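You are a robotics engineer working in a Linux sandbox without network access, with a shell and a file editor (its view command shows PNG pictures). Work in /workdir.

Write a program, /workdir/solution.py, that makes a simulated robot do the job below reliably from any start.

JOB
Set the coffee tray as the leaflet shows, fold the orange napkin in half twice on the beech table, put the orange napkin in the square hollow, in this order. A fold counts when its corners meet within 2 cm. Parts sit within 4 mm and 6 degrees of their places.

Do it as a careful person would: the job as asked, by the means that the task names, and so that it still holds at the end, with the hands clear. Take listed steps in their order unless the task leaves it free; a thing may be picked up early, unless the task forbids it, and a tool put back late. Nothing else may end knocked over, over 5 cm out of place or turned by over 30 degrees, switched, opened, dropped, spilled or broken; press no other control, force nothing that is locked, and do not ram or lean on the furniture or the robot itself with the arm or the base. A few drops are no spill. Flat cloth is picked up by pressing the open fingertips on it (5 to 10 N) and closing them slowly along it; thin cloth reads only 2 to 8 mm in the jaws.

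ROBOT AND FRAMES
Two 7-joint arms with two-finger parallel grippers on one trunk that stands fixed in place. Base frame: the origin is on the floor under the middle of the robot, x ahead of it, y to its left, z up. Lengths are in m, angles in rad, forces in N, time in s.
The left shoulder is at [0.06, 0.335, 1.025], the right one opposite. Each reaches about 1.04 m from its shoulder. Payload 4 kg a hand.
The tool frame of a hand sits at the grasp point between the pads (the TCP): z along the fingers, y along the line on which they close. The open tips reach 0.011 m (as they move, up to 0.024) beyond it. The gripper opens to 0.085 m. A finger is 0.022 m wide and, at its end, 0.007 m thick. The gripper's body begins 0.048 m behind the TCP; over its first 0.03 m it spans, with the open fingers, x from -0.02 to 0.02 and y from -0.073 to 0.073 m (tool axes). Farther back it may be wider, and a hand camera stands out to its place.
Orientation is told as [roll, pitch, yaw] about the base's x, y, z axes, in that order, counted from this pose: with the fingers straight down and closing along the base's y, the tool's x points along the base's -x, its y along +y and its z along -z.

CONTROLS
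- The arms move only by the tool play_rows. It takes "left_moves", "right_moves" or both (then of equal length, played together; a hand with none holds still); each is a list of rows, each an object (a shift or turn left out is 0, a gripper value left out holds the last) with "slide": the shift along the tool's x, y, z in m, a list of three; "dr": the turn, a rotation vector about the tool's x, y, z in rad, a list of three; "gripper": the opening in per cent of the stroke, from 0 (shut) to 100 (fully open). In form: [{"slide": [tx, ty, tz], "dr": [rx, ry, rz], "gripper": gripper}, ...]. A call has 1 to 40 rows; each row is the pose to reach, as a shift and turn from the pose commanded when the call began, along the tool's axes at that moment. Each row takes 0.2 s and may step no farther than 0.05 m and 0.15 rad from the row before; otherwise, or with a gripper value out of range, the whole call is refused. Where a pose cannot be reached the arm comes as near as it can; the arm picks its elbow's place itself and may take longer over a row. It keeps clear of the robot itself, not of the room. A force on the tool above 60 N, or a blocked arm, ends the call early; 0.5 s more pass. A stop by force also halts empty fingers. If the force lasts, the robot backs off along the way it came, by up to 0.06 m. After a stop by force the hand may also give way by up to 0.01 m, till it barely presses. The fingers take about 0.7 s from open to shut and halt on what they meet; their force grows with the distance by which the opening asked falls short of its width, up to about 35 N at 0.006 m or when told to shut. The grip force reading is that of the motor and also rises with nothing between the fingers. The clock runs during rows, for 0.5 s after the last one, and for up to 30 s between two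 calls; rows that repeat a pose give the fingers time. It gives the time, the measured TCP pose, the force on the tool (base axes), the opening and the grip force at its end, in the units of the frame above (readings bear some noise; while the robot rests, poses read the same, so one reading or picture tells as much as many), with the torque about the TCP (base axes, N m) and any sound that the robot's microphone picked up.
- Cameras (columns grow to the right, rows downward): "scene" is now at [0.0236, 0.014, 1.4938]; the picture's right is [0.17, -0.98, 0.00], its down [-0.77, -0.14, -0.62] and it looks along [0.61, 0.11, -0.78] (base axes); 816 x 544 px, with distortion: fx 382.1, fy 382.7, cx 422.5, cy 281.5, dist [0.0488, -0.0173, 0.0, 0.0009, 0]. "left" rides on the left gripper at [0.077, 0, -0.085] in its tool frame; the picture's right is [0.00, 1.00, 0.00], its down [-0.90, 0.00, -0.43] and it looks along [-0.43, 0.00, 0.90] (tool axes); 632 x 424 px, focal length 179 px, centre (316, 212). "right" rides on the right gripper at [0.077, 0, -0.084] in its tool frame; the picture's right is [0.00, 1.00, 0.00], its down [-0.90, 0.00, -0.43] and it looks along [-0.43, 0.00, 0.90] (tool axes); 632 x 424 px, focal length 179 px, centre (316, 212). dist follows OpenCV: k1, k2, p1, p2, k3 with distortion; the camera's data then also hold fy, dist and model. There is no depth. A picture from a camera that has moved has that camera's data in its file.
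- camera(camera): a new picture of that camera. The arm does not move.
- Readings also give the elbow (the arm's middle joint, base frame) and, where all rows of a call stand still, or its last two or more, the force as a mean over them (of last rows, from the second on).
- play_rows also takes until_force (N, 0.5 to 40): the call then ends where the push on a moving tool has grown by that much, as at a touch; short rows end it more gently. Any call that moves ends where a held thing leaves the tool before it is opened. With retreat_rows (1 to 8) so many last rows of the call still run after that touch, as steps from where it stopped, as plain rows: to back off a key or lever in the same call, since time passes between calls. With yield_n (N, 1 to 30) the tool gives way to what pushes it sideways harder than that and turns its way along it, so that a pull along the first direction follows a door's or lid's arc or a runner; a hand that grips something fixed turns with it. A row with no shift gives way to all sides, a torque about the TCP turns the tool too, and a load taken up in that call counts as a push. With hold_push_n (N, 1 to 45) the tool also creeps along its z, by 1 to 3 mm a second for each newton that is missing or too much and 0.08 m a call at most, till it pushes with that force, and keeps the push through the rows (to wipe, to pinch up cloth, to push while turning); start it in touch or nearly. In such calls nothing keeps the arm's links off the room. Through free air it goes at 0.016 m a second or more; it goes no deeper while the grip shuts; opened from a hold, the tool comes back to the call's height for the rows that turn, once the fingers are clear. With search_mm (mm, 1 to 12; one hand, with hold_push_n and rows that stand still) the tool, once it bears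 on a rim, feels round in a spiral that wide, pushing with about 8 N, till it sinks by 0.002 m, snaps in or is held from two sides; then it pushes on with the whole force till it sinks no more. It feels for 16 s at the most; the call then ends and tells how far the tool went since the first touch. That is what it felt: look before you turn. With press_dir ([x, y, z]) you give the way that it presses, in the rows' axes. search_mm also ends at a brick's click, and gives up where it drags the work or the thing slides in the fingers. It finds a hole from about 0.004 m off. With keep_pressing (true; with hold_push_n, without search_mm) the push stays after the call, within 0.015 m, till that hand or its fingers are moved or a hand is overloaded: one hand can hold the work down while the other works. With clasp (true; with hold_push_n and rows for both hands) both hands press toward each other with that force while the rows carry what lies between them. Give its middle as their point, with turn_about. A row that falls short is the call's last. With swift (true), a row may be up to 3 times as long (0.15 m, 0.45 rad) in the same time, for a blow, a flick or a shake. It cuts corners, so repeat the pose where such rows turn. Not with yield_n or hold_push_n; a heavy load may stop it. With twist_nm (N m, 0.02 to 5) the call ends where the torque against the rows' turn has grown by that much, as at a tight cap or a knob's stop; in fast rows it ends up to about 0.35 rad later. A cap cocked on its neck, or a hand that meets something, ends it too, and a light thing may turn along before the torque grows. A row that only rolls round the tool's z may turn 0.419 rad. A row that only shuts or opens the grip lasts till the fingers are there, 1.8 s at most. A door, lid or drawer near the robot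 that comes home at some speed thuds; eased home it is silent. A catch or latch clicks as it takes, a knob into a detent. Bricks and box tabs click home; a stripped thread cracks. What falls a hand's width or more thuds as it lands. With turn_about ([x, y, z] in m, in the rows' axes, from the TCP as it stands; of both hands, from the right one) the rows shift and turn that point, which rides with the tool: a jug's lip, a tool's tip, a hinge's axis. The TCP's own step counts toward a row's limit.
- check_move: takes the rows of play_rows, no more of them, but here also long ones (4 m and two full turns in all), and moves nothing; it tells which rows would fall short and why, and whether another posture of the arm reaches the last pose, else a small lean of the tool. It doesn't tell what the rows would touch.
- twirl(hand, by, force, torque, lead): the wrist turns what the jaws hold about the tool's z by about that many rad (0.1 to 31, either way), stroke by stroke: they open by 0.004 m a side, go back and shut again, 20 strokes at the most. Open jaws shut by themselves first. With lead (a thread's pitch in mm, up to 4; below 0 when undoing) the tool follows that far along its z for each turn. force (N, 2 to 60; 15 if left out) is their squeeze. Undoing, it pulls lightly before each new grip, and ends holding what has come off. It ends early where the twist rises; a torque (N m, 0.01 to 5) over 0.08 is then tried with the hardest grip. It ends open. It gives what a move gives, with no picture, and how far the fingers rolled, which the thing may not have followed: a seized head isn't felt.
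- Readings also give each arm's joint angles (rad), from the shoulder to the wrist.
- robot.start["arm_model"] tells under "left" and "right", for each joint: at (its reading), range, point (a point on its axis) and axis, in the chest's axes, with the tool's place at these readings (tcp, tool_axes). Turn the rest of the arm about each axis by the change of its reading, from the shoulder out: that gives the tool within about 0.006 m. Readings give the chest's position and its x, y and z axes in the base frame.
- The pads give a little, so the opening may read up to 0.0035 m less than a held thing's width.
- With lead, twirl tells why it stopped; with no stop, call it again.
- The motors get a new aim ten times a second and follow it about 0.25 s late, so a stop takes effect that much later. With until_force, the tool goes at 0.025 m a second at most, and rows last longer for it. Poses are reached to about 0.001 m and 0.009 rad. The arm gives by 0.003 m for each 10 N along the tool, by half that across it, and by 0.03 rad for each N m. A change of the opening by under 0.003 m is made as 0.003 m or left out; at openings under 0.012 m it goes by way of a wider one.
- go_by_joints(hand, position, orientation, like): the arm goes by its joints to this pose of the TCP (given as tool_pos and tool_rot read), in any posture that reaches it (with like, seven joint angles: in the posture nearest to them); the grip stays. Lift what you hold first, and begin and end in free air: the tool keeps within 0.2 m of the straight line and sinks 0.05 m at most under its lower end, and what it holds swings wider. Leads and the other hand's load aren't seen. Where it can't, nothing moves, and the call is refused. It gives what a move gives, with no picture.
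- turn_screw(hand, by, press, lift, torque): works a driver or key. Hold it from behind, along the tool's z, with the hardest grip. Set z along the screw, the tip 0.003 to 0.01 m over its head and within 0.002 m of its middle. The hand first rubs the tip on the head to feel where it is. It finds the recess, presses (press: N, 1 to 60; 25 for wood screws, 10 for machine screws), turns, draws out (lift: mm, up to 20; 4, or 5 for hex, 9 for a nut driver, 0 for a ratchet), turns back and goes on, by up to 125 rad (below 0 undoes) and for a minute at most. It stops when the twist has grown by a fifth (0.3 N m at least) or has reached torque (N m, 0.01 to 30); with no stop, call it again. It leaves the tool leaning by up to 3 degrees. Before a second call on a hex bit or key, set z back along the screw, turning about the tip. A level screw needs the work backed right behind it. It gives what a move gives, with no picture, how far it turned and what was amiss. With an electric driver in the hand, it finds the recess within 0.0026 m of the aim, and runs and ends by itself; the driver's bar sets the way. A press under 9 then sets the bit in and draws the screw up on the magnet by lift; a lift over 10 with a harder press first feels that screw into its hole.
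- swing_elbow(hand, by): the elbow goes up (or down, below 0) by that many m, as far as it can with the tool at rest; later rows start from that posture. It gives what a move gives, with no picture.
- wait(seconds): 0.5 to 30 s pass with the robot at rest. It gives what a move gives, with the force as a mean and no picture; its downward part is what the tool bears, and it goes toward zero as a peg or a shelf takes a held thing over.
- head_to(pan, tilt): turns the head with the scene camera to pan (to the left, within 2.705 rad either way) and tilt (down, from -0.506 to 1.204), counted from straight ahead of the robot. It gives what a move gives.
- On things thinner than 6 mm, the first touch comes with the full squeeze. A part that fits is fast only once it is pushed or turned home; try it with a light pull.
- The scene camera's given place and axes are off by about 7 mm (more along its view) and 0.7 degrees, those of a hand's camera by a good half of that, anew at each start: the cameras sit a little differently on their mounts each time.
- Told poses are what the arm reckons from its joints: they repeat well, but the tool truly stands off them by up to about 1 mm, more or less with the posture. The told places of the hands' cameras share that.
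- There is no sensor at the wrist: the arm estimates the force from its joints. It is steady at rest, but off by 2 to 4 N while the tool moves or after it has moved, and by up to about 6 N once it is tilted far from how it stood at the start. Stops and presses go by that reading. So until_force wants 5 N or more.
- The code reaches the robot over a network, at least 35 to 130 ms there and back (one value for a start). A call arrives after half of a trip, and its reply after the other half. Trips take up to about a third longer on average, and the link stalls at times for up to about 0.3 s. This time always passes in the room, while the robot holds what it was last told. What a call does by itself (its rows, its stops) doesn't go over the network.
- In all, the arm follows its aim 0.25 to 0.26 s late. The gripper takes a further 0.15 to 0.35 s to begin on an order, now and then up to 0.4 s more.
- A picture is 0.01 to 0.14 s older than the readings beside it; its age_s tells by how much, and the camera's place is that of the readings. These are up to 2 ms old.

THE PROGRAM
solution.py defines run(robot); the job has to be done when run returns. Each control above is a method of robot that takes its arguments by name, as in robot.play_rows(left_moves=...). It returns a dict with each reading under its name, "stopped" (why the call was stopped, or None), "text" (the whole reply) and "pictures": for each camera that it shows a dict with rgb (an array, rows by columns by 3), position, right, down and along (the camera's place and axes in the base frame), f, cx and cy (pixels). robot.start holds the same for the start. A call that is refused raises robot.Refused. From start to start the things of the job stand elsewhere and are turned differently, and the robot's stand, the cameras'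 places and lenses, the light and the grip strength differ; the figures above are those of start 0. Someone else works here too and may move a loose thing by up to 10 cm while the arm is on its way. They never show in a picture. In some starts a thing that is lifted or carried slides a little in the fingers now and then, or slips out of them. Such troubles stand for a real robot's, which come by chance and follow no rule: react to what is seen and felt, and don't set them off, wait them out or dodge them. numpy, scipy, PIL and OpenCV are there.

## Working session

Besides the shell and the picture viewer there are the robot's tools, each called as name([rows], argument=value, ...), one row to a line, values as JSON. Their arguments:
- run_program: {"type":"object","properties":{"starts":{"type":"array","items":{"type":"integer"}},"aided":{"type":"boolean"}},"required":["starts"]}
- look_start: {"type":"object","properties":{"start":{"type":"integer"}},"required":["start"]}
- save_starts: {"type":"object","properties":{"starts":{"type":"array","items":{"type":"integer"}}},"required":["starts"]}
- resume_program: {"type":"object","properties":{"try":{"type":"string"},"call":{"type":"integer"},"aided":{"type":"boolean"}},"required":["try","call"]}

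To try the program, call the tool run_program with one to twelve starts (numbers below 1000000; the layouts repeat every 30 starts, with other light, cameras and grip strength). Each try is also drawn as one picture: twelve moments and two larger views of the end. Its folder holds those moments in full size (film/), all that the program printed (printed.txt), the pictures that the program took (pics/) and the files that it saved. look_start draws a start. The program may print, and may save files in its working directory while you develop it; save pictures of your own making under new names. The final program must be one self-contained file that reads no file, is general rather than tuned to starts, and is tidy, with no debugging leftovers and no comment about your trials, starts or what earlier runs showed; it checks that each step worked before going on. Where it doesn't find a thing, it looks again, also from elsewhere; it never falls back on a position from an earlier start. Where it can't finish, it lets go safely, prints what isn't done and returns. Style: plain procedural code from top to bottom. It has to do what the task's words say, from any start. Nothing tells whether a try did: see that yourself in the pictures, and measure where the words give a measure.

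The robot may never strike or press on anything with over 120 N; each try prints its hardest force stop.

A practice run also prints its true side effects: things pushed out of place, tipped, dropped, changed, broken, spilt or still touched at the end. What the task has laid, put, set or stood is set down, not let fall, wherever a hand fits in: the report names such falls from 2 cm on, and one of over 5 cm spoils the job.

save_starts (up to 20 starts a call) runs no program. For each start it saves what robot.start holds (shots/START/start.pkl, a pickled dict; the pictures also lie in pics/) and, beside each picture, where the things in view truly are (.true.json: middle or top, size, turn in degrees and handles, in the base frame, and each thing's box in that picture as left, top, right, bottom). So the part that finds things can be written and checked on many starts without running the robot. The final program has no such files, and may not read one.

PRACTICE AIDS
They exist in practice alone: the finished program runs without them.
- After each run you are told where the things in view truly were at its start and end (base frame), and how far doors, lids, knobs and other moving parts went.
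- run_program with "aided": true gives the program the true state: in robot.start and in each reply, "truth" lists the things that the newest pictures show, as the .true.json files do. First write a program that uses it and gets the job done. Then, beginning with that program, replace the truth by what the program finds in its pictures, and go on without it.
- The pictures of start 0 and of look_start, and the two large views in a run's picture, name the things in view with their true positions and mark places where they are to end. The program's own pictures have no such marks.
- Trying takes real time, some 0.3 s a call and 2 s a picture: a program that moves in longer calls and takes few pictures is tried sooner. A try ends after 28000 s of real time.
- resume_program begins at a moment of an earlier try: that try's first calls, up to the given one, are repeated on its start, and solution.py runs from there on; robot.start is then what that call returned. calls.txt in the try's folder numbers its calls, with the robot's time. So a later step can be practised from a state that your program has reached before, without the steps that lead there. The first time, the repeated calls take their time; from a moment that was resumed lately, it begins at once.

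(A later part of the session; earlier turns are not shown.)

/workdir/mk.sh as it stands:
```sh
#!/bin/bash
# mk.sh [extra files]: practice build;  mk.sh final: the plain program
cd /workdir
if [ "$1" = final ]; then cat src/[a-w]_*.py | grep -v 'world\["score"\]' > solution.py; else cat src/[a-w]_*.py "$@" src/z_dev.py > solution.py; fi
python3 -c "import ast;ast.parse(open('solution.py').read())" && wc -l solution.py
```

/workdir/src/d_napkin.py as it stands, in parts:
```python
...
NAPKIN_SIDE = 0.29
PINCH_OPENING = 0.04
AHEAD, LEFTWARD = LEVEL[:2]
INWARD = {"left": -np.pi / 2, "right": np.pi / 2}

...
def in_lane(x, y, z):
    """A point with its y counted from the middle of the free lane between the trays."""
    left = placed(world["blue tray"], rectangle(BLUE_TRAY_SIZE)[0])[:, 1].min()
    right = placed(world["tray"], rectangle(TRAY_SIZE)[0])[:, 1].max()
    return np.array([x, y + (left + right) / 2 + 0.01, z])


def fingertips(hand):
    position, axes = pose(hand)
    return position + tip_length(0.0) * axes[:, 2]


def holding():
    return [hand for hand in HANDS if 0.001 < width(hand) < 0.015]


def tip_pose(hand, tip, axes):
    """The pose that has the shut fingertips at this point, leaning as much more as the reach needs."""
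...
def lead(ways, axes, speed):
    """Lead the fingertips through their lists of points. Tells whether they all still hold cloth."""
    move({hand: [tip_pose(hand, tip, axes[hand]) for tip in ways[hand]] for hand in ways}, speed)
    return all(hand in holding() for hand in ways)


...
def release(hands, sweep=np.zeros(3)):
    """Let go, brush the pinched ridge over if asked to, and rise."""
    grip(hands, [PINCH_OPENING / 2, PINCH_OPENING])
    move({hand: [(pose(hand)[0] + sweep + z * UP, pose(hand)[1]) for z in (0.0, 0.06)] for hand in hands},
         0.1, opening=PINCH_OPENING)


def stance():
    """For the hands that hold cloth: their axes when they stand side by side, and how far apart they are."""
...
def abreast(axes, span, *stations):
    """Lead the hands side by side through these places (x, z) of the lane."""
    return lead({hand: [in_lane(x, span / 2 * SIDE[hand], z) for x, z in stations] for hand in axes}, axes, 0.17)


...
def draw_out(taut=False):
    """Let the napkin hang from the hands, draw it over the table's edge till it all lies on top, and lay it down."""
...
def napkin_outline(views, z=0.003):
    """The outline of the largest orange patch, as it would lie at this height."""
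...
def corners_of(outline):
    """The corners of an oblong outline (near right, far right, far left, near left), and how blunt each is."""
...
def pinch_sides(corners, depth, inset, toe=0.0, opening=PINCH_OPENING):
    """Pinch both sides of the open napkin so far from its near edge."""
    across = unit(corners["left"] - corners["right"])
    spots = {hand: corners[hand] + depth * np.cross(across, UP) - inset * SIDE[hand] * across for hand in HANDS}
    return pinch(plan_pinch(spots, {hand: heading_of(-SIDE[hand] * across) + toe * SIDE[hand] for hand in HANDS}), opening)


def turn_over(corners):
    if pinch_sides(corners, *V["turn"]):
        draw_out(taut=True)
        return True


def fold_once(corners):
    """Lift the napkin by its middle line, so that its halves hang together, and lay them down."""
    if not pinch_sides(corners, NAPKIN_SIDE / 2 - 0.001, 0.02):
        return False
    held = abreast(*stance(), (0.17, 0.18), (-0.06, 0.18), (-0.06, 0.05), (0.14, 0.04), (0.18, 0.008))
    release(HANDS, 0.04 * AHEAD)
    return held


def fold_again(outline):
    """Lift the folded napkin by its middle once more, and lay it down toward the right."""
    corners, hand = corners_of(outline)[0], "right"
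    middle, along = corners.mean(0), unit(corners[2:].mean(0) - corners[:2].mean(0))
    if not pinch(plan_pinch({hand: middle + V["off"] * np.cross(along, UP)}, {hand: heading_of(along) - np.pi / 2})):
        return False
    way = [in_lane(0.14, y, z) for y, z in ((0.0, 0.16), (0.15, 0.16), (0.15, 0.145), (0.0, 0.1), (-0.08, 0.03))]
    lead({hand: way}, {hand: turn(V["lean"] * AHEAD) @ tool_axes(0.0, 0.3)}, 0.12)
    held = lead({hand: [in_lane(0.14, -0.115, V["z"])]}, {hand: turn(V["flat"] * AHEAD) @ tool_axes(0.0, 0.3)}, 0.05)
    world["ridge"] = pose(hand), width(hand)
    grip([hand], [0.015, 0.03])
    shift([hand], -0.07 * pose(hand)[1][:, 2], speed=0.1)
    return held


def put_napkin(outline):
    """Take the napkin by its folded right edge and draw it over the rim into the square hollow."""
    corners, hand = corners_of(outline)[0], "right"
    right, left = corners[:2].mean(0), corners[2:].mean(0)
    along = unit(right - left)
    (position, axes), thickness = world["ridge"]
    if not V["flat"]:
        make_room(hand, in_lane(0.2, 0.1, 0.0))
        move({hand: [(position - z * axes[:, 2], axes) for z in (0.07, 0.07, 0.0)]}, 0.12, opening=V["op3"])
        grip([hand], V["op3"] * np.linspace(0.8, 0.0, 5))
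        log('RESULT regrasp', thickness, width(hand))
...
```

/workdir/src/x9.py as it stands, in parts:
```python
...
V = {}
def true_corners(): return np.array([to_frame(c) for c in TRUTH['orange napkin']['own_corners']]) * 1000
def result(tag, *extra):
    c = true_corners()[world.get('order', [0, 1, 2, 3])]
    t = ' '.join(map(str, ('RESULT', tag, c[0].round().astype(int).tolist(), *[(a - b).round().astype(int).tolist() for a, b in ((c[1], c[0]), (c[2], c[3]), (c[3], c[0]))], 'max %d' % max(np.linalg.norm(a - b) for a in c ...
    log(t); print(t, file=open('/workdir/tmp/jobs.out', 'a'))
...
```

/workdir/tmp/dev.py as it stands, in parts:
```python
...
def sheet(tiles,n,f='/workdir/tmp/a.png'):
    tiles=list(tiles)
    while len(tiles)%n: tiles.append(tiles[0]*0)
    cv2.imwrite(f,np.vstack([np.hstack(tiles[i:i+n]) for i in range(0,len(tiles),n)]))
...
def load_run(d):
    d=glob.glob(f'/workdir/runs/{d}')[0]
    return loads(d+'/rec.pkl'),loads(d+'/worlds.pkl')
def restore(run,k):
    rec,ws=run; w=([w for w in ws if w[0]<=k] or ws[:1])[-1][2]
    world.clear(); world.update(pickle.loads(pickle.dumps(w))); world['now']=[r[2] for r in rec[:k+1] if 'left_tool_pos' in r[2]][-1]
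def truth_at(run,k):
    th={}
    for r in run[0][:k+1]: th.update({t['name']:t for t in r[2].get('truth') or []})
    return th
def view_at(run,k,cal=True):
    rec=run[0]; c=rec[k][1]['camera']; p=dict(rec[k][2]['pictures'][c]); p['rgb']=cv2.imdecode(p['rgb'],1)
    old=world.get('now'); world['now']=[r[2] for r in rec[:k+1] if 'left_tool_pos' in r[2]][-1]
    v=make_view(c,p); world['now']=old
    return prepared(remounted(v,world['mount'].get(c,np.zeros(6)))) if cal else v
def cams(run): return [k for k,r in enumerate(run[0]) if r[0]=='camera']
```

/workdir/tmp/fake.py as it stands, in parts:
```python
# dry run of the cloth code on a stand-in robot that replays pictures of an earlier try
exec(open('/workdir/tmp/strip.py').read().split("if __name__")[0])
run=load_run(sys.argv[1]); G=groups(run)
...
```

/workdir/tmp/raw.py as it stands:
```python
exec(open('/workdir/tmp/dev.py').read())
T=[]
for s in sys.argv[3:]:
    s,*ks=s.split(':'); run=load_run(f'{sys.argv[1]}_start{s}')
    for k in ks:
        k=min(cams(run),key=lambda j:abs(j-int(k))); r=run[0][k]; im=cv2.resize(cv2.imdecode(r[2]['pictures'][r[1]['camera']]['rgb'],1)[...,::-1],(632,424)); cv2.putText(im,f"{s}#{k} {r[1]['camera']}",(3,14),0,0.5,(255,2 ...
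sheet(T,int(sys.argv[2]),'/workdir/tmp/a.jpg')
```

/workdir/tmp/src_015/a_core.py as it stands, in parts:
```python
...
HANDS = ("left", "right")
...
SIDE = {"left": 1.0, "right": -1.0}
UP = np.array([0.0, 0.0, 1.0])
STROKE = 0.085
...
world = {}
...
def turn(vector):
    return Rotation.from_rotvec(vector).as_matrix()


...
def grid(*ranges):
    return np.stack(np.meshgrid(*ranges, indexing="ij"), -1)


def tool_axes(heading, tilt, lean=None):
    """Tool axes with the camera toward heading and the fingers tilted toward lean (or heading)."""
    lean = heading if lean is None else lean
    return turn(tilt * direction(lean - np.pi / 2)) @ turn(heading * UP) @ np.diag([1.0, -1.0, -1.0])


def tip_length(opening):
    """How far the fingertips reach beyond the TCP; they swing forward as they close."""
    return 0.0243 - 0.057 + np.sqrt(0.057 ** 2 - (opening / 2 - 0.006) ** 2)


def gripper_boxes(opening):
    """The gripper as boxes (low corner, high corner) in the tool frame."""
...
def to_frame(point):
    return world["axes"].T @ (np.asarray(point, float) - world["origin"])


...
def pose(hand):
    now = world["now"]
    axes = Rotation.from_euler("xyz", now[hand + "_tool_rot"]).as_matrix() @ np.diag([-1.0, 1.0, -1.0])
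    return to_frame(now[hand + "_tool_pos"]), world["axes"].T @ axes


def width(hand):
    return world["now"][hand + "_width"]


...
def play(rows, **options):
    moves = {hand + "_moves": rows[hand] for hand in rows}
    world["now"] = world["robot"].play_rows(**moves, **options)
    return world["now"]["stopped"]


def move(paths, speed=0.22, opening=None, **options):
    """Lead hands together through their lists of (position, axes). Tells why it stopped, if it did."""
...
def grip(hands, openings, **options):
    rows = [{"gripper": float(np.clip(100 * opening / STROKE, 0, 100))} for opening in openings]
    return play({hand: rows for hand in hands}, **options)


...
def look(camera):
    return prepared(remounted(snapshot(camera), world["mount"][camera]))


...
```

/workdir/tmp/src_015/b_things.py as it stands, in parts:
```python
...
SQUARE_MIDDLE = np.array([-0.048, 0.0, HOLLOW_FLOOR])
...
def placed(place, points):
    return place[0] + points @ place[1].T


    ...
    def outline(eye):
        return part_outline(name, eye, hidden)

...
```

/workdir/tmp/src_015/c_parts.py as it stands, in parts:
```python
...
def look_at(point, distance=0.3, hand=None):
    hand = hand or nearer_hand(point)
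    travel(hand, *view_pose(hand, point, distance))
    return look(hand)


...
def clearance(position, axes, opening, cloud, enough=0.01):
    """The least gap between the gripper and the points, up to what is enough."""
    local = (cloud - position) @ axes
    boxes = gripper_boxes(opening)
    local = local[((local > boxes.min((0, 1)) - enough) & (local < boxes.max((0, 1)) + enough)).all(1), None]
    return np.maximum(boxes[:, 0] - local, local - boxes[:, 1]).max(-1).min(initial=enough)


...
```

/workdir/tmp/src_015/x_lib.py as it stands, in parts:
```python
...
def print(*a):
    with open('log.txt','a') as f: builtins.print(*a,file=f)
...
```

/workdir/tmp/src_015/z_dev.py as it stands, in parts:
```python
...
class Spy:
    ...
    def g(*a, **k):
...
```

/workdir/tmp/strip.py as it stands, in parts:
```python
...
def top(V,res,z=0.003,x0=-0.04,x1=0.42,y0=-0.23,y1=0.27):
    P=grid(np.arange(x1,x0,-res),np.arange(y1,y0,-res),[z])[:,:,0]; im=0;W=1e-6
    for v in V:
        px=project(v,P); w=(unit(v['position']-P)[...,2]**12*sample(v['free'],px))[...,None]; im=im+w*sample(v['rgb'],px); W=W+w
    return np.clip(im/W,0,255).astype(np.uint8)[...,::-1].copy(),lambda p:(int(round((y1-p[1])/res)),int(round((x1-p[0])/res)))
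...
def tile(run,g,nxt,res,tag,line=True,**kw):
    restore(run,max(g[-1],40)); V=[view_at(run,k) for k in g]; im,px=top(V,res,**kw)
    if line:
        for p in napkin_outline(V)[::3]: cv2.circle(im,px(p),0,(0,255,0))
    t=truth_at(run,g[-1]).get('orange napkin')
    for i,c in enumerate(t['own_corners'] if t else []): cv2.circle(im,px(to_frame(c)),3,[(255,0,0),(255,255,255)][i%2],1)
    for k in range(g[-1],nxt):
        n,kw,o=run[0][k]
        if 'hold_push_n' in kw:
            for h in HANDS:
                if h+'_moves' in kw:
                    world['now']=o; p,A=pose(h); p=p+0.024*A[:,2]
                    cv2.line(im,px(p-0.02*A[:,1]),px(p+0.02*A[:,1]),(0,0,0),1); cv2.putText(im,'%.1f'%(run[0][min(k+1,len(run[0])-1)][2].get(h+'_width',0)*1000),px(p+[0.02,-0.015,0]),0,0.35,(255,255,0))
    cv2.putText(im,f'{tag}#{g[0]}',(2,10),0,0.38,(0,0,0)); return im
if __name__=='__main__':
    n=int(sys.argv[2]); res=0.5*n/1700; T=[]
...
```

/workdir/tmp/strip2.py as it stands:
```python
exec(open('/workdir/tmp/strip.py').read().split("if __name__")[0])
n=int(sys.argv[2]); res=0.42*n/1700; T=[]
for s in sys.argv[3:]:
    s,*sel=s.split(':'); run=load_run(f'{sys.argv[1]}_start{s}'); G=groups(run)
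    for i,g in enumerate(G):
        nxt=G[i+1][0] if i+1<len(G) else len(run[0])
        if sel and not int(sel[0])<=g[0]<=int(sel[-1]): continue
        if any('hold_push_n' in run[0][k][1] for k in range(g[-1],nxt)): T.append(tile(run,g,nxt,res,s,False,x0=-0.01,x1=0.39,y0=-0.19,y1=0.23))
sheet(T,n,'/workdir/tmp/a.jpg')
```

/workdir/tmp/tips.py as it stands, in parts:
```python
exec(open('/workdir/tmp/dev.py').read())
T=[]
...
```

```bash
cd /workdir; cp src/d_napkin.py tmp/d_017.py; python3 - <<'E'
s=open('src/d_napkin.py').read()
i=s.index('def turn_over(')
s=s[:i]+'''def turn_over(corners):
    if pinch_sides(corners, 0.02, 0.02, 0.8, 0.036):
        draw_out(taut=True)
        return True


def edge_axes(pitch, lean=0.0):
    """Tool axes that close across the table's edge; the fingers point ahead by pitch and to the left by lean."""
    return turn(-pitch * LEFTWARD) @ tool_axes(np.pi / 2, lean)


def scoop(hand, y, axes):
    """Grip all the layers that hang over the table's edge here, with one finger from below."""
    across, wide = axes[:, 1] * np.sign(axes[2, 1]), 0.05 / abs(axes[2, 1])

    def position(x, z, opening):
        return np.array([x, y, z]) + opening / 2 * across - tip_length(opening) * axes[:, 2]

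    move({hand: [(position(x, z, wide), axes) for x, z in ((-0.03, 0.05), (-0.04, -0.032))]}, opening=wide)
    move({hand: [(position(-0.004, z, wide), axes) for z in (-0.032, -0.032, 0.003)]}, 0.07)
    here, frame = pose(hand)
    play({hand: [{"slide": ((position(-0.003, 0.003, opening) - here) @ frame).tolist(), "gripper": 100 * opening / STROKE}
                 for opening in np.linspace(wide, 0.0, 13)[1:]]})
    return hand in holding()


def fold_once(corners):
    """Lift the napkin by its middle line, so that its halves hang together, and lay them down; keep hold of it."""
    return (pinch_sides(corners, NAPKIN_SIDE / 2 - 0.001, 0.02)
            and abreast(*stance(), (0.17, 0.18), (-0.06, 0.18), (-0.06, 0.05), (0.12, 0.04), (0.16, 0.008)))


def fold_again(outline):
    """Lay the open edge out over the table's edge, take both left corners there, and carry that end to the right."""
    right, _, _, left = corners_of(outline)[0]
    axes, ways = stance()[0], {}
    for hand, corner in zip(HANDS, (left, right)):
        x, y, _ = fingertips(hand) - (corner[0] + OVERHANG) * AHEAD
        ways[hand] = np.array([(0.08, y, 0.15), (-0.05, y, 0.15), (-0.05, y, 0.05), (x - 0.04, y, 0.035), (x, y, 0.008)])
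    if not lead(ways, axes, 0.17):
        return False
    release(["right"], 0.04 * AHEAD)
    move({"right": [(in_lane(-0.03, -0.06, 0.12), edge_axes(0.9))]})
    if not scoop("right", left[1] - 0.014, edge_axes(0.9)):
        return False
    paths = {hand: [] for hand in HANDS}
    for share in np.linspace(0, 1, 9)[1:]:
        axes = {"left": tool_axes(np.pi * (share - 0.5), 0.3 * abs(1 - 2 * share)),
                "right": tool_axes(np.pi * (0.5 - share), np.interp(share, [0, 0.6, 1], [0.9, 0.7, 0.4]), 0.0)}
        for hand in HANDS:
            tip = fingertips(hand)
            tip += [0.0, share * (left[1] + right[1] - 2 * tip[1]), 0.11 * np.sin(np.pi * share) + 0.005 * share]
            paths[hand].append(tip_pose(hand, tip, axes[hand]))
    move(paths, 0.15)
    held = len(holding()) == 2
    let_slide("right")
    release(["left"], 0.04 * AHEAD)
    return held


def let_slide(*hands):
    """Open a little and draw the fingers back from under the edge that they held."""
    grip(hands, [0.01, 0.02])
    move({hand: [(pose(hand)[0] - 0.015 * AHEAD - length * pose(hand)[1][:, 2], pose(hand)[1]) for length in (0.02, 0.06)]
          for hand in hands}, 0.1, opening=0.02)


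def see_folded():
    """The outline of the napkin that lies folded twice in the right half of the lane."""
    move({hand: [tip_pose(hand, in_lane(0.09, y, 0.18), tool_axes(np.pi / 2, tilt))]
          for hand, y, tilt in (("left", -0.08, 0.0), ("right", -0.24, 0.4))}, opening=PINCH_OPENING)
    return napkin_outline([look("left")], 0.005)


def put_napkin(outline):
    """Take all layers at both ends of the near edge, and lay the napkin in the square hollow from the back."""
    near = outline[np.abs(outline[:, 0] - 0.012) < 0.012, 1]
    if not scoop("left", near.max() - 0.016, edge_axes(0.75)):
        return False
    lead({"left": [fingertips("left") + 0.005 * UP]}, {"left": edge_axes(0.2)}, 0.1)
    if not scoop("right", near.min() + 0.015, edge_axes(0.95)):
        return False
    tips = {hand: fingertips(hand) for hand in HANDS}
    half = (tips["left"][1] - tips["right"][1]) / 2
    axes = {"left": world["tray"][1] @ edge_axes(0.2, -0.25), "right": world["tray"][1] @ edge_axes(0.7, 0.25)}
    ways = {hand: [tips[hand] + [0.07, 0.0, 0.1], tips[hand] + [0.11, 0.0, 0.17],
                   *placed(world["tray"], SQUARE_MIDDLE + [(x, half * SIDE[hand], z) for x, z in V["way"]])] for hand in HANDS}
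    held = lead(ways, axes, 0.12)
    let_slide(*HANDS)
    return held
'''
s=s.replace("PINCH_OPENING = 0.04\n","PINCH_OPENING = 0.04\nOVERHANG = 0.023\n")
open('src/d_napkin.py','w').write(s)
E
cat > tmp/joblib.py <<'E'
def say(*a): print(*a, file=open('/workdir/tmp/jobs.out', 'a'))
def corners_now(tag): say(tag, true_corners()[world['order']].round().astype(int).tolist(), 'w%.1f/%.1f' % (1000 * width('left'), 1000 * width('right')), 'top %d' % (1000 * TRUTH['orange napkin']['top_z'] - 740))
V['way'] = ((0.0, 0.165), (0.083, 0.15), (0.083, 0.135), (0.055, 0.11), (-0.052, 0.013))
def rest():
    abreast(*stance(), (0.17, 0.18), (-0.06, 0.18), (-0.06, 0.05), (0.12, 0.04), (0.16, 0.008)); corners_now('laid')
    ok = fold_again(napkin_outline([look(h) for h in HANDS])); outline = see_folded(); result('fold2', ok); corners_now('fold2')
    if not ok: return
    ok = put_napkin(outline); result('put', ok); corners_now('put')
    look_at(placed(world['tray'], SQUARE_MIDDLE), 0.25)
E
echo "017_start15 104 rest()" > tmp/jobs.txt; rm -f tmp/jobs.out; ./mk.sh src/x9.py; python3 - <<'E'
exec(open('/workdir/tmp/dev.py').read())
def body(tip,A,op=0.0): return placed((tip-tip_length(op)*A[:,2],A),np.vstack([grid(*np.linspace(*box, 7).T).reshape(-1, 3) for box in gripper_boxes(op)]))
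def gap(t1,A1,t2,A2,op=0.0): return round(clearance(t2-tip_length(op)*A2[:,2],A2,op,body(np.array(t1),A1),0.08),3), round(np.linalg.norm(t1-0.334*A1[:,2]-t2+0.334*A2[:,2]),3)
L=np.array([0,0,0.008]);R=np.array([0,-0.11,0.005])
print(gap(L,edge_axes(0.2),R,edge_axes(0.95)), gap(L,edge_axes(0.2),R+0.03*np.array([np.cos(.95),0,np.sin(.95)]),edge_axes(0.95),0.06), gap(L,edge_axes(0.2,-0.25),R,edge_axes(0.7,0.25),0.02))
for s in np.linspace(0,1,9): print(s,gap(np.array([0.1,0,0]),tool_axes(np.pi*(s-.5),0.3*abs(1-2*s)),np.zeros(3),tool_axes(np.pi*(.5-s),np.interp(s,[0,.6,1],[.9,.7,.4]),0.0)))
E
```

```text
1626 solution.py
(np.float64(-0.007), np.float64(0.27)) (np.float64(-0.011), np.float64(0.245)) (np.float64(0.02), np.float64(0.319))
0.0 (np.float64(0.033), np.float64(0.391))
0.125 (np.float64(0.02), np.float64(0.348))
0.25 (np.float64(0.024), np.float64(0.326))
0.375 (np.float64(0.025), np.float64(0.325))
0.5 (np.float64(0.027), np.float64(0.335))
0.625 (np.float64(0.015), np.float64(0.297))
0.75 (np.float64(0.012), np.float64(0.258))
0.875 (np.float64(0.003), np.float64(0.242))
1.0 (np.float64(-0.001), np.float64(0.251))
```

```bash
cd /workdir; cat > tmp/t31.py <<'E'
exec(open('/workdir/tmp/dev.py').read())
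def body(tip,A,op=0.0): return placed((tip-tip_length(op)*A[:,2],A),np.vstack([grid(*np.linspace(*box, 7).T).reshape(-1, 3) for box in gripper_boxes(op)]))
def gap(t1,A1,t2,A2,op=0.0): return int(1000*cKDTree(body(t1,A1)).query(body(t2,A2,op))[0].min())
if __name__=='__main__':
  L=np.array([0,0,0.008]);R=np.array([0,-0.11,0.005])
  for lp,ll in((0.2,0),(0.2,-0.3),(0,-0.3),(0.3,-0.4),(0,-0.2)):
    print(lp,ll,[((p,l),gap(L,edge_axes(lp,ll),R,edge_axes(p,l)), gap(L,edge_axes(lp,ll),R+0.03*np.array([np.cos(p),0,np.sin(p)]),edge_axes(p,l),0.06)) for p,l in((0.95,0),(0.95,0.25),(0.8,0.25),(0.7,0.25))])
  for s in np.linspace(0,1,9): print(s,gap(np.array([0.1,0,0]),tool_axes(np.pi*(s-.5),0.3,-np.pi/2-0.9*s),np.zeros(3),tool_axes(np.pi*(.5-s),np.interp(s,[0,.6,1],[.9,.7,.45]),0.0)))
E
python3 tmp/t31.py
```

```text
0.2 0 [((0.95, 0), 2, 2), ((0.95, 0.25), 17, 6), ((0.8, 0.25), 17, 3), ((0.7, 0.25), 5, 1)]
0.2 -0.3 [((0.95, 0), 13, 10), ((0.95, 0.25), 45, 30), ((0.8, 0.25), 39, 17), ((0.7, 0.25), 28, 14)]
0 -0.3 [((0.95, 0), 19, 12), ((0.95, 0.25), 48, 43), ((0.8, 0.25), 45, 35), ((0.7, 0.25), 44, 25)]
0.3 -0.4 [((0.95, 0), 20, 8), ((0.95, 0.25), 50, 29), ((0.8, 0.25), 35, 24), ((0.7, 0.25), 28, 23)]
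0 -0.2 [((0.95, 0), 14, 5), ((0.95, 0.25), 40, 35), ((0.8, 0.25), 36, 25), ((0.7, 0.25), 36, 20)]
0.0 47
0.125 44
0.25 56
0.375 58
0.5 54
0.625 64
0.75 54
0.875 33
1.0 26
```

```bash
cd /workdir; python3 - <<'E'
s=open('src/d_napkin.py').read()
s=s.replace('''return np.array([x, y, z]) + opening / 2 * across''','''return np.array([x - 0.011 * abs(axes[0, 0]), y, z]) + opening / 2 * across''')
s=s.replace('''0.3 * abs(1 - 2 * share)),''','''0.3, -np.pi / 2 - 0.9 * share),''').replace("[0.9, 0.7, 0.4]","[0.9, 0.7, 0.45]")
s=s.replace('{"left": edge_axes(0.2)}','{"left": edge_axes(0.1, -0.3)}').replace("edge_axes(0.95)","edge_axes(0.9, 0.22)").replace("edge_axes(0.2, -0.25)","edge_axes(0.15, -0.3)")
open('src/d_napkin.py','w').write(s)
E
./mk.sh src/x9.py
```

```text
1626 solution.py
```

resume_program(try="017_start15", call=104, aided=true)

```text
start 15: the program ran to its end; ended at 257 s after 35 calls; force stops 0; side effects: none; picture: runs/024_start15/film.png
truly, at the start (base frame, m): copper cup holder middle [0.62, 0.369, 0.763], turned -87.0 degrees; porcelain cup middle [0.616, 0.453, 0.765], turned -87.0 degrees; copper dome middle [0.73, 0.374, 0.763], turned -87.0 degrees; teal tumbler middle [0.736, 0.457, 0.781], turned -87.0 degrees; brass sweet dish middle [0.747, 0.54, 0.761], turned -87.0 degrees; pink sweet middle [0.597, 0.533, 0.752], turned -87.0 degrees; brass dish lid middle [0.672, 0.536, 0.76], turned -87.0 degrees; orange napkin middle [0.691, 0.118, 0.762], its own corners [[0.689, 0.095, 0.744], [0.778, 0.112, 0.741], [0.719, 0.101, 0.795], [0.577, 0.138, 0.741]], 24% lying open; beech table top [0.88, 0.13, 0.74], turned -90.0 degrees; square hollow top [0.632, -0.17, 0.748], turned -90.0 degrees; blue cup tray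 middle [0.676, 0.451, 0.747], turned -87.0 degrees
truly, at the end (base frame, m): copper cup holder middle [0.62, 0.369, 0.763], turned -87.0 degrees; porcelain cup middle [0.616, 0.453, 0.765], turned -87.0 degrees; copper dome middle [0.73, 0.374, 0.763], turned -87.0 degrees; teal tumbler middle [0.736, 0.457, 0.781], turned -87.0 degrees; brass sweet dish middle [0.747, 0.54, 0.761], turned -87.0 degrees; pink sweet middle [0.597, 0.533, 0.752], turned -87.0 degrees; brass dish lid middle [0.672, 0.536, 0.76], turned -87.0 degrees; orange napkin middle [0.605, -0.176, 0.754], its own corners [[0.555, -0.239, 0.749], [0.543, -0.224, 0.749], [0.545, -0.263, 0.749], [0.532, -0.235, 0.763]], 27% lying open; beech table top [0.88, 0.13, 0.74], turned -90.0 degrees; square hollow top [0.632, -0.17, 0.748], turned -90.0 degrees; walnut coffee tray middle [0.68, -0.17, 0.748], turned -90.0 degrees; blue cup tray middle [0.676, 0.451, 0.747], turned -87.0 degrees
real 379 clock 256.9
```

```bash
cd /workdir; cat tmp/jobs.out; cat runs/024_start15/log.txt | cut -c1-220
```

```text
== 024_start15 017_start15 104 rest()
laid [[38, 135, 1], [29, 142, 1], [42, -147, 1], [54, -156, 1]] w2.1/1.5 top 22
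RESULT fold2 [-25, -162, -3] [14, -19, -4] [-6, 9, -15] [18, 3, -5] max 34 top 26 w39.5/40.1 True
fold2 [[-25, -162, -3], [-11, -181, -7], [-13, -150, -23], [-7, -159, -8]] w39.5/40.1 top 26
RESULT put [55, -370, 23] [13, -28, -14] [-12, 15, 0] [23, -4, -14] max 39 top 35 w19.6/20.3 True
put [[55, -370, 23], [68, -398, 9], [66, -359, 9], [78, -374, 9]] w19.6/20.3 top 35
 /workdir/runs/024_start15 13
 #1 t174/33  L25 [160.6, 131.5, 34.3] R(h-1.57 t0.30) F[-2, -1, 3] w2.1 R25 [161.0, -131.1, 34.9] R(h1.58 t0.30) F[2, -3, 0] w1.5 
    TRUE napkin [[54, -156, 1], [42, -147, 1], [29, 142, 1], [38, 135, 1]] 0.49 top 0.022 {}
 #3 cam left
 #5 cam right
 > fold_again (<(528, 3)>) 
  #6 t181/62  L18 [106.9, 131.4, 33.1] R(h-1.57 t0.30) F[-3, 0, 2] w2.1 R18 [97.9, -130.8, 33.9] R(h1.58 t0.30) F[1, -2, 0] w1.5 
     TRUE napkin [[-7, -153, -7], [-16, -144, -17], [-22, 147, -13], [-13, 138, -8]] 0.46 top 0.022 {}
  #7 t183/70  R2 [98.0, -131.0, 34.6] R(h1.58 t0.30) F[0, -2, 1] w39.5 
     TRUE napkin [[-7, -153, -8], [-15, -143, -19], [-22, 147, -12], [-14, 138, -8]] 0.46 top 0.023 {}
  #8 t185/77  R5 [137.8, -132.0, 93.7] R(h1.58 t0.30) F[2, -3, -1] w39.5 
  #9 t190/93  R7 [-30.4, -59.7, 120.3] R(h1.57 t0.90) F[4, -2, 0] w39.5 
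  #10 t192/103  R7 [-35.2, 127.5, 3.4] R(h1.57 t0.90) F[4, -4, -1] w63.6 
  #11 t194/110  R7 [2.8, 128.0, 39.0] R(h1.57 t0.89) F[3, -6, 0] w64.0 
     TRUE napkin [[-7, -153, -8], [-16, -143, -19], [-23, 143, 21], [-15, 134, 15]] 0.47 top 0.022 {}
  #12 t197/122  R12 [-20.2, 128.7, 21.3] R(h1.57 t0.90) F[4, -5, 4] w2.1 
     TRUE napkin [[-7, -153, -8], [-16, -143, -19], [-22, 141, 24], [-15, 132, 17]] 0.48 top 0.024 {}
  #13 t204/162  L32 [110.1, -133.6, 40.5] R(h1.59 t0.30) F[-6, -1, 2] w2.1 R32 [-12.1, -141.8, 33.0] R(h-1.57 t0.45) F[3, -5, 2] w2.1 
     TRUE napkin [[-8, -157, -10], [-17, -148, -24], [-14, -151, 36], [-9, -148, 27]] 0.23 top 0.036 {}
  #14 t206/173  R2 [-13.7, -141.6, 30.8] R(h-1.57 t0.44) F[3, -4, -1] w19.9 
     TRUE napkin [[-7, -159, -7], [-14, -149, -22], [-19, -157, 22], [-14, -150, 20]] 0.23 top 0.031 {}
  #15 t207/179  R4 [-54.7, -141.3, 85.6] R(h-1.57 t0.44) F[3, -2, 0] w19.9 
     TRUE napkin [[-7, -159, -7], [-15, -150, -21], [-10, -180, -7], [-17, -168, 0]] 0.24 top 0.031 {}
  #16 t209/184  L2 [111.8, -132.7, 41.1] R(h1.59 t0.30) F[-3, 0, 4] w39.5 
     TRUE napkin [[-7, -159, -8], [-13, -150, -23], [-10, -181, -7], [-24, -163, -3]] 0.25 top 0.026 {}
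  #17 t211/189  L6 [152.3, -132.0, 101.0] R(h1.59 t0.29) F[-1, 0, 3] w39.5 
 < fold_again  True  
 #18 t217/196  L27 [89.8, -80.2, 203.8] R(h1.57 t0.01) F[-2, 0, 0] w39.5 R27 [89.2, -250.3, 206.8] R(h1.57 t0.40) F[0, -2, 0] w40.1 
 #20 cam left
 RESULT fold2 [-25, -162, -3] [14, -19, -4] [-6, 9, -15] [18, 3, -5] max 34 top 26 w39.5/40.1 True
 > put_napkin (<(372, 3)>) 
  #21 t221/204  L8 [-23.7, -33.4, 4.0] R(h1.58 t0.75) F[0, 2, 0] w73.5 
  #22 t223/210  L7 [12.5, -33.4, 39.5] R(h1.57 t0.75) F[0, 4, 1] w73.5 
     TRUE napkin [[-8, -158, -7], [-17, -144, -21], [-12, -180, -7], [-25, -160, -4]] 0.24 top 0.030 {}
  #23 t226/225  L12 [-17.5, -33.1, 24.0] R(h1.57 t0.76) F[2, 0, 8] w4.7 
     TRUE napkin [[-5, -157, -11], [-9, -144, -26], [-14, -180, -7], [-31, -151, -12]] 0.24 top 0.030 {}
  #24 t228/240  L6 [-4.6, -26.2, 34.5] R(h1.54 t0.31) F[-1, 0, 1] w4.0 
     TRUE napkin [[-16, -154, -9], [-24, -135, -20], [-28, -170, -7], [-40, -134, 2]] 0.22 top 0.044 {}
  #25 t231/257  R10 [-37.0, -141.6, 4.7] R(h1.75 t0.92) F[4, -5, 1] w64.0 
  #26 t233/268  R7 [0.0, -141.3, 38.3] R(h1.75 t0.92) F[4, -4, 0] w64.0 
     TRUE napkin [[-17, -152, 17], [-19, -134, 15], [-28, -174, 8], [-37, -144, 31]] 0.23 top 0.045 {}
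  #27 t237/286  R12 [-22.1, -141.8, 19.6] R(h1.74 t0.92) F[4, -3, 5] w4.4 
     TRUE napkin [[-19, -152, 15], [-19, -134, 16], [-30, -177, 16], [-40, -146, 36]] 0.23 top 0.041 {}
  #28 t244/348  L34 [96.8, -244.9, 47.2] R(h1.52 t0.34) F[-2, 0, 1] w4.0 R34 [86.2, -361.3, 38.3] R(h1.74 t0.73) F[3, -3, 0] w3.6 
     TRUE napkin [[90, -371, 33], [89, -353, 34], [81, -398, 36], [73, -366, 57]] 0.22 top 0.057 {}
  #29 t246/358  L2 [96.7, -244.4, 47.1] R(h1.52 t0.34) F[0, 1, 1] w19.6 R2 [86.1, -361.2, 38.1] R(h1.74 t0.73) F[3, -3, 1] w20.3 
     TRUE napkin [[85, -371, 30], [83, -353, 29], [73, -395, 33], [74, -362, 56]] 0.24 top 0.056 {}
  #30 t247/366  L4 [73.8, -226.4, 103.0] R(h1.52 t0.34) F[0, 0, 0] w19.6 R4 [33.5, -375.8, 82.6] R(h1.74 t0.73) F[4, -4, 0] w20.3 
     TRUE napkin [[78, -374, 9], [66, -359, 9], [68, -398, 9], [55, -370, 23]] 0.27 top 0.035 {}
 < put_napkin  True  
 RESULT put [55, -370, 23] [13, -28, -14] [-12, 15, 0] [23, -4, -14] max 39 top 35 w19.6/20.3 True
 #31 t251/371  L16 [13.1, 357.2, 260.9] R(h0.00 t0.19) F[0, 1, 2] w19.6 
 #32 t252/372  R2 [34.1, -377.1, 145.8] R(h1.74 t0.73) F[3, -5, -1] w20.3 
 #33 t256/376  R16 [99.0, -318.2, 165.0] R(h0.28 t0.10) F[1, -4, -2] w85.1 
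 #35 cam right
```

```bash
cd /workdir; python3 tmp/raw.py 024 2 15:20:35; python3 - <<'E'
import cv2,numpy as np
a=cv2.imread('/workdir/tmp/a.jpg'); b=cv2.imread('/workdir/runs/024_start15/film.png')[600:,:1264]
cv2.imwrite('/workdir/tmp/a.jpg',np.vstack([a,b]))
E
```

```text
(no output)
```

View /workdir/tmp/a.jpg

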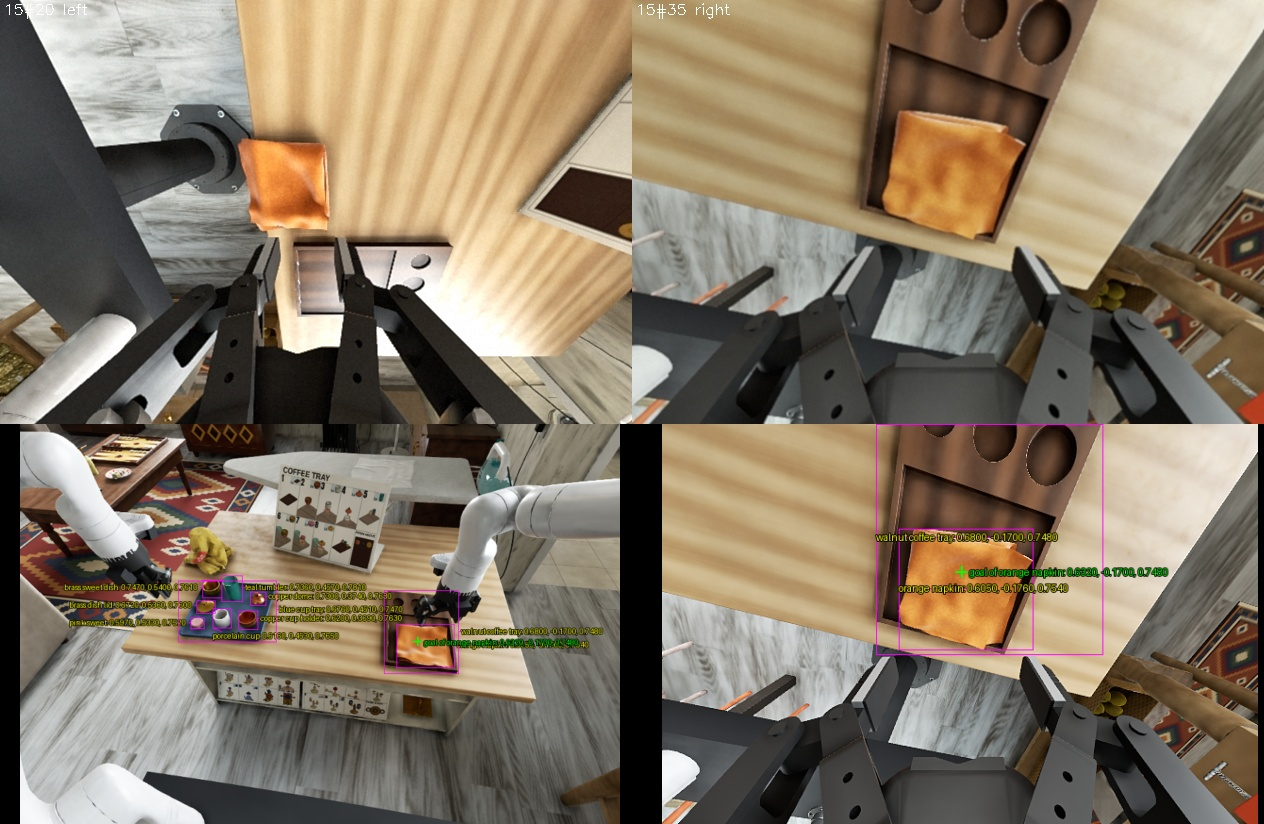

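```bash
cd /workdir; cat > tmp/top.py <<'E'
exec(open('/workdir/tmp/strip.py').read().split("if __name__")[0])
n=int(sys.argv[1]); x0,x1,y0,y1=map(float,sys.argv[2].split(',')); res=(y1-y0)*n/1600; T=[]
for s in sys.argv[3:]:
    d,*ks=s.split(':'); run=load_run(d if '_' in d else d+'*')
    for k in ks:
        k=min(cams(run),key=lambda j:abs(j-int(k))); g=[j for j in cams(run) if abs(j-k)<=2]; restore(run,k)
        im,px=top([view_at(run,j) for j in g],res,0.004 if y1>-0.1 else 0.013,x0,x1,y0,y1)
        for x in np.arange(0,x1,0.05):
            for y in np.arange(-0.4,0.3,0.05): cv2.drawMarker(im,px((x,y)),(0,0,0),0,5)
        t=truth_at(run,g[-1]).get('orange napkin')
        for i,c in enumerate(t['own_corners'] if t else []): cv2.circle(im,px(to_frame(c)),3,[(255,0,0),(255,255,255)][i%2],1)
        cv2.putText(im,f'{d}#{k}',(2,12),0,0.45,(0,0,0)); T.append(im)
sheet(T,n,'/workdir/tmp/a.jpg')
E
python3 tmp/top.py 2 -0.05,0.2,-0.21,0.17 024:5:20
```

```text
(no output)
```

View /workdir/tmp/a.jpg

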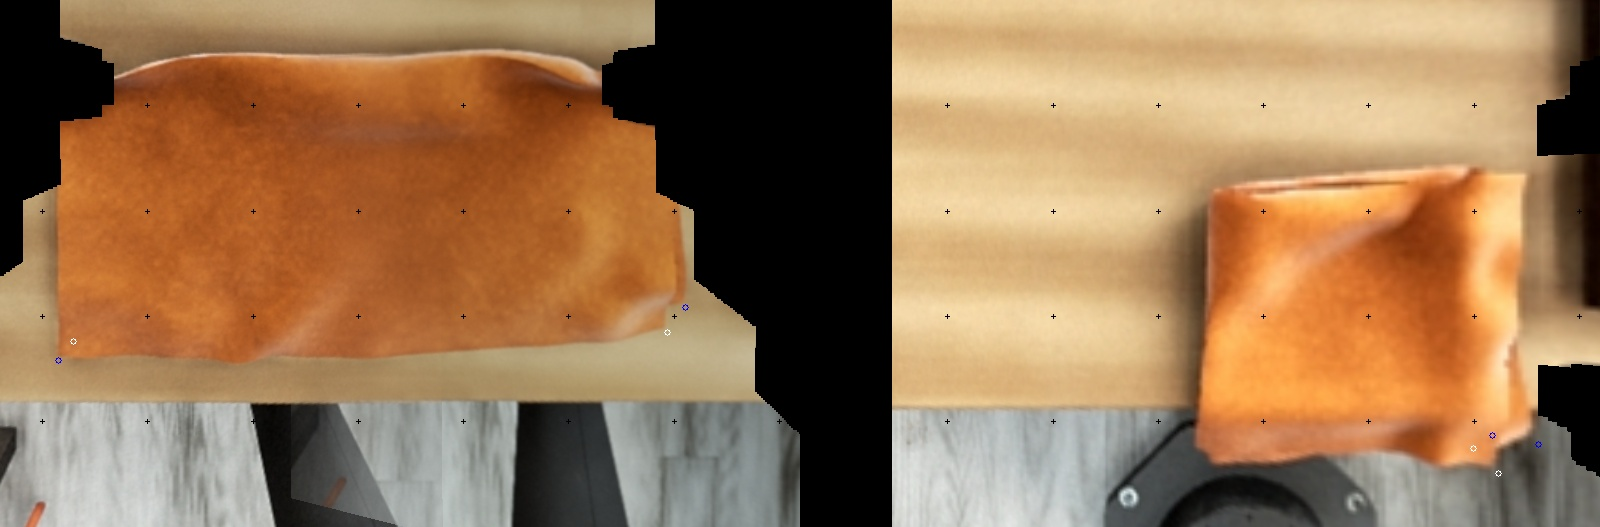

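```bash
cd /workdir; python3 tmp/strip2.py 017 8 5 17:162:400 14:0:220
```

```text
(no output)
```

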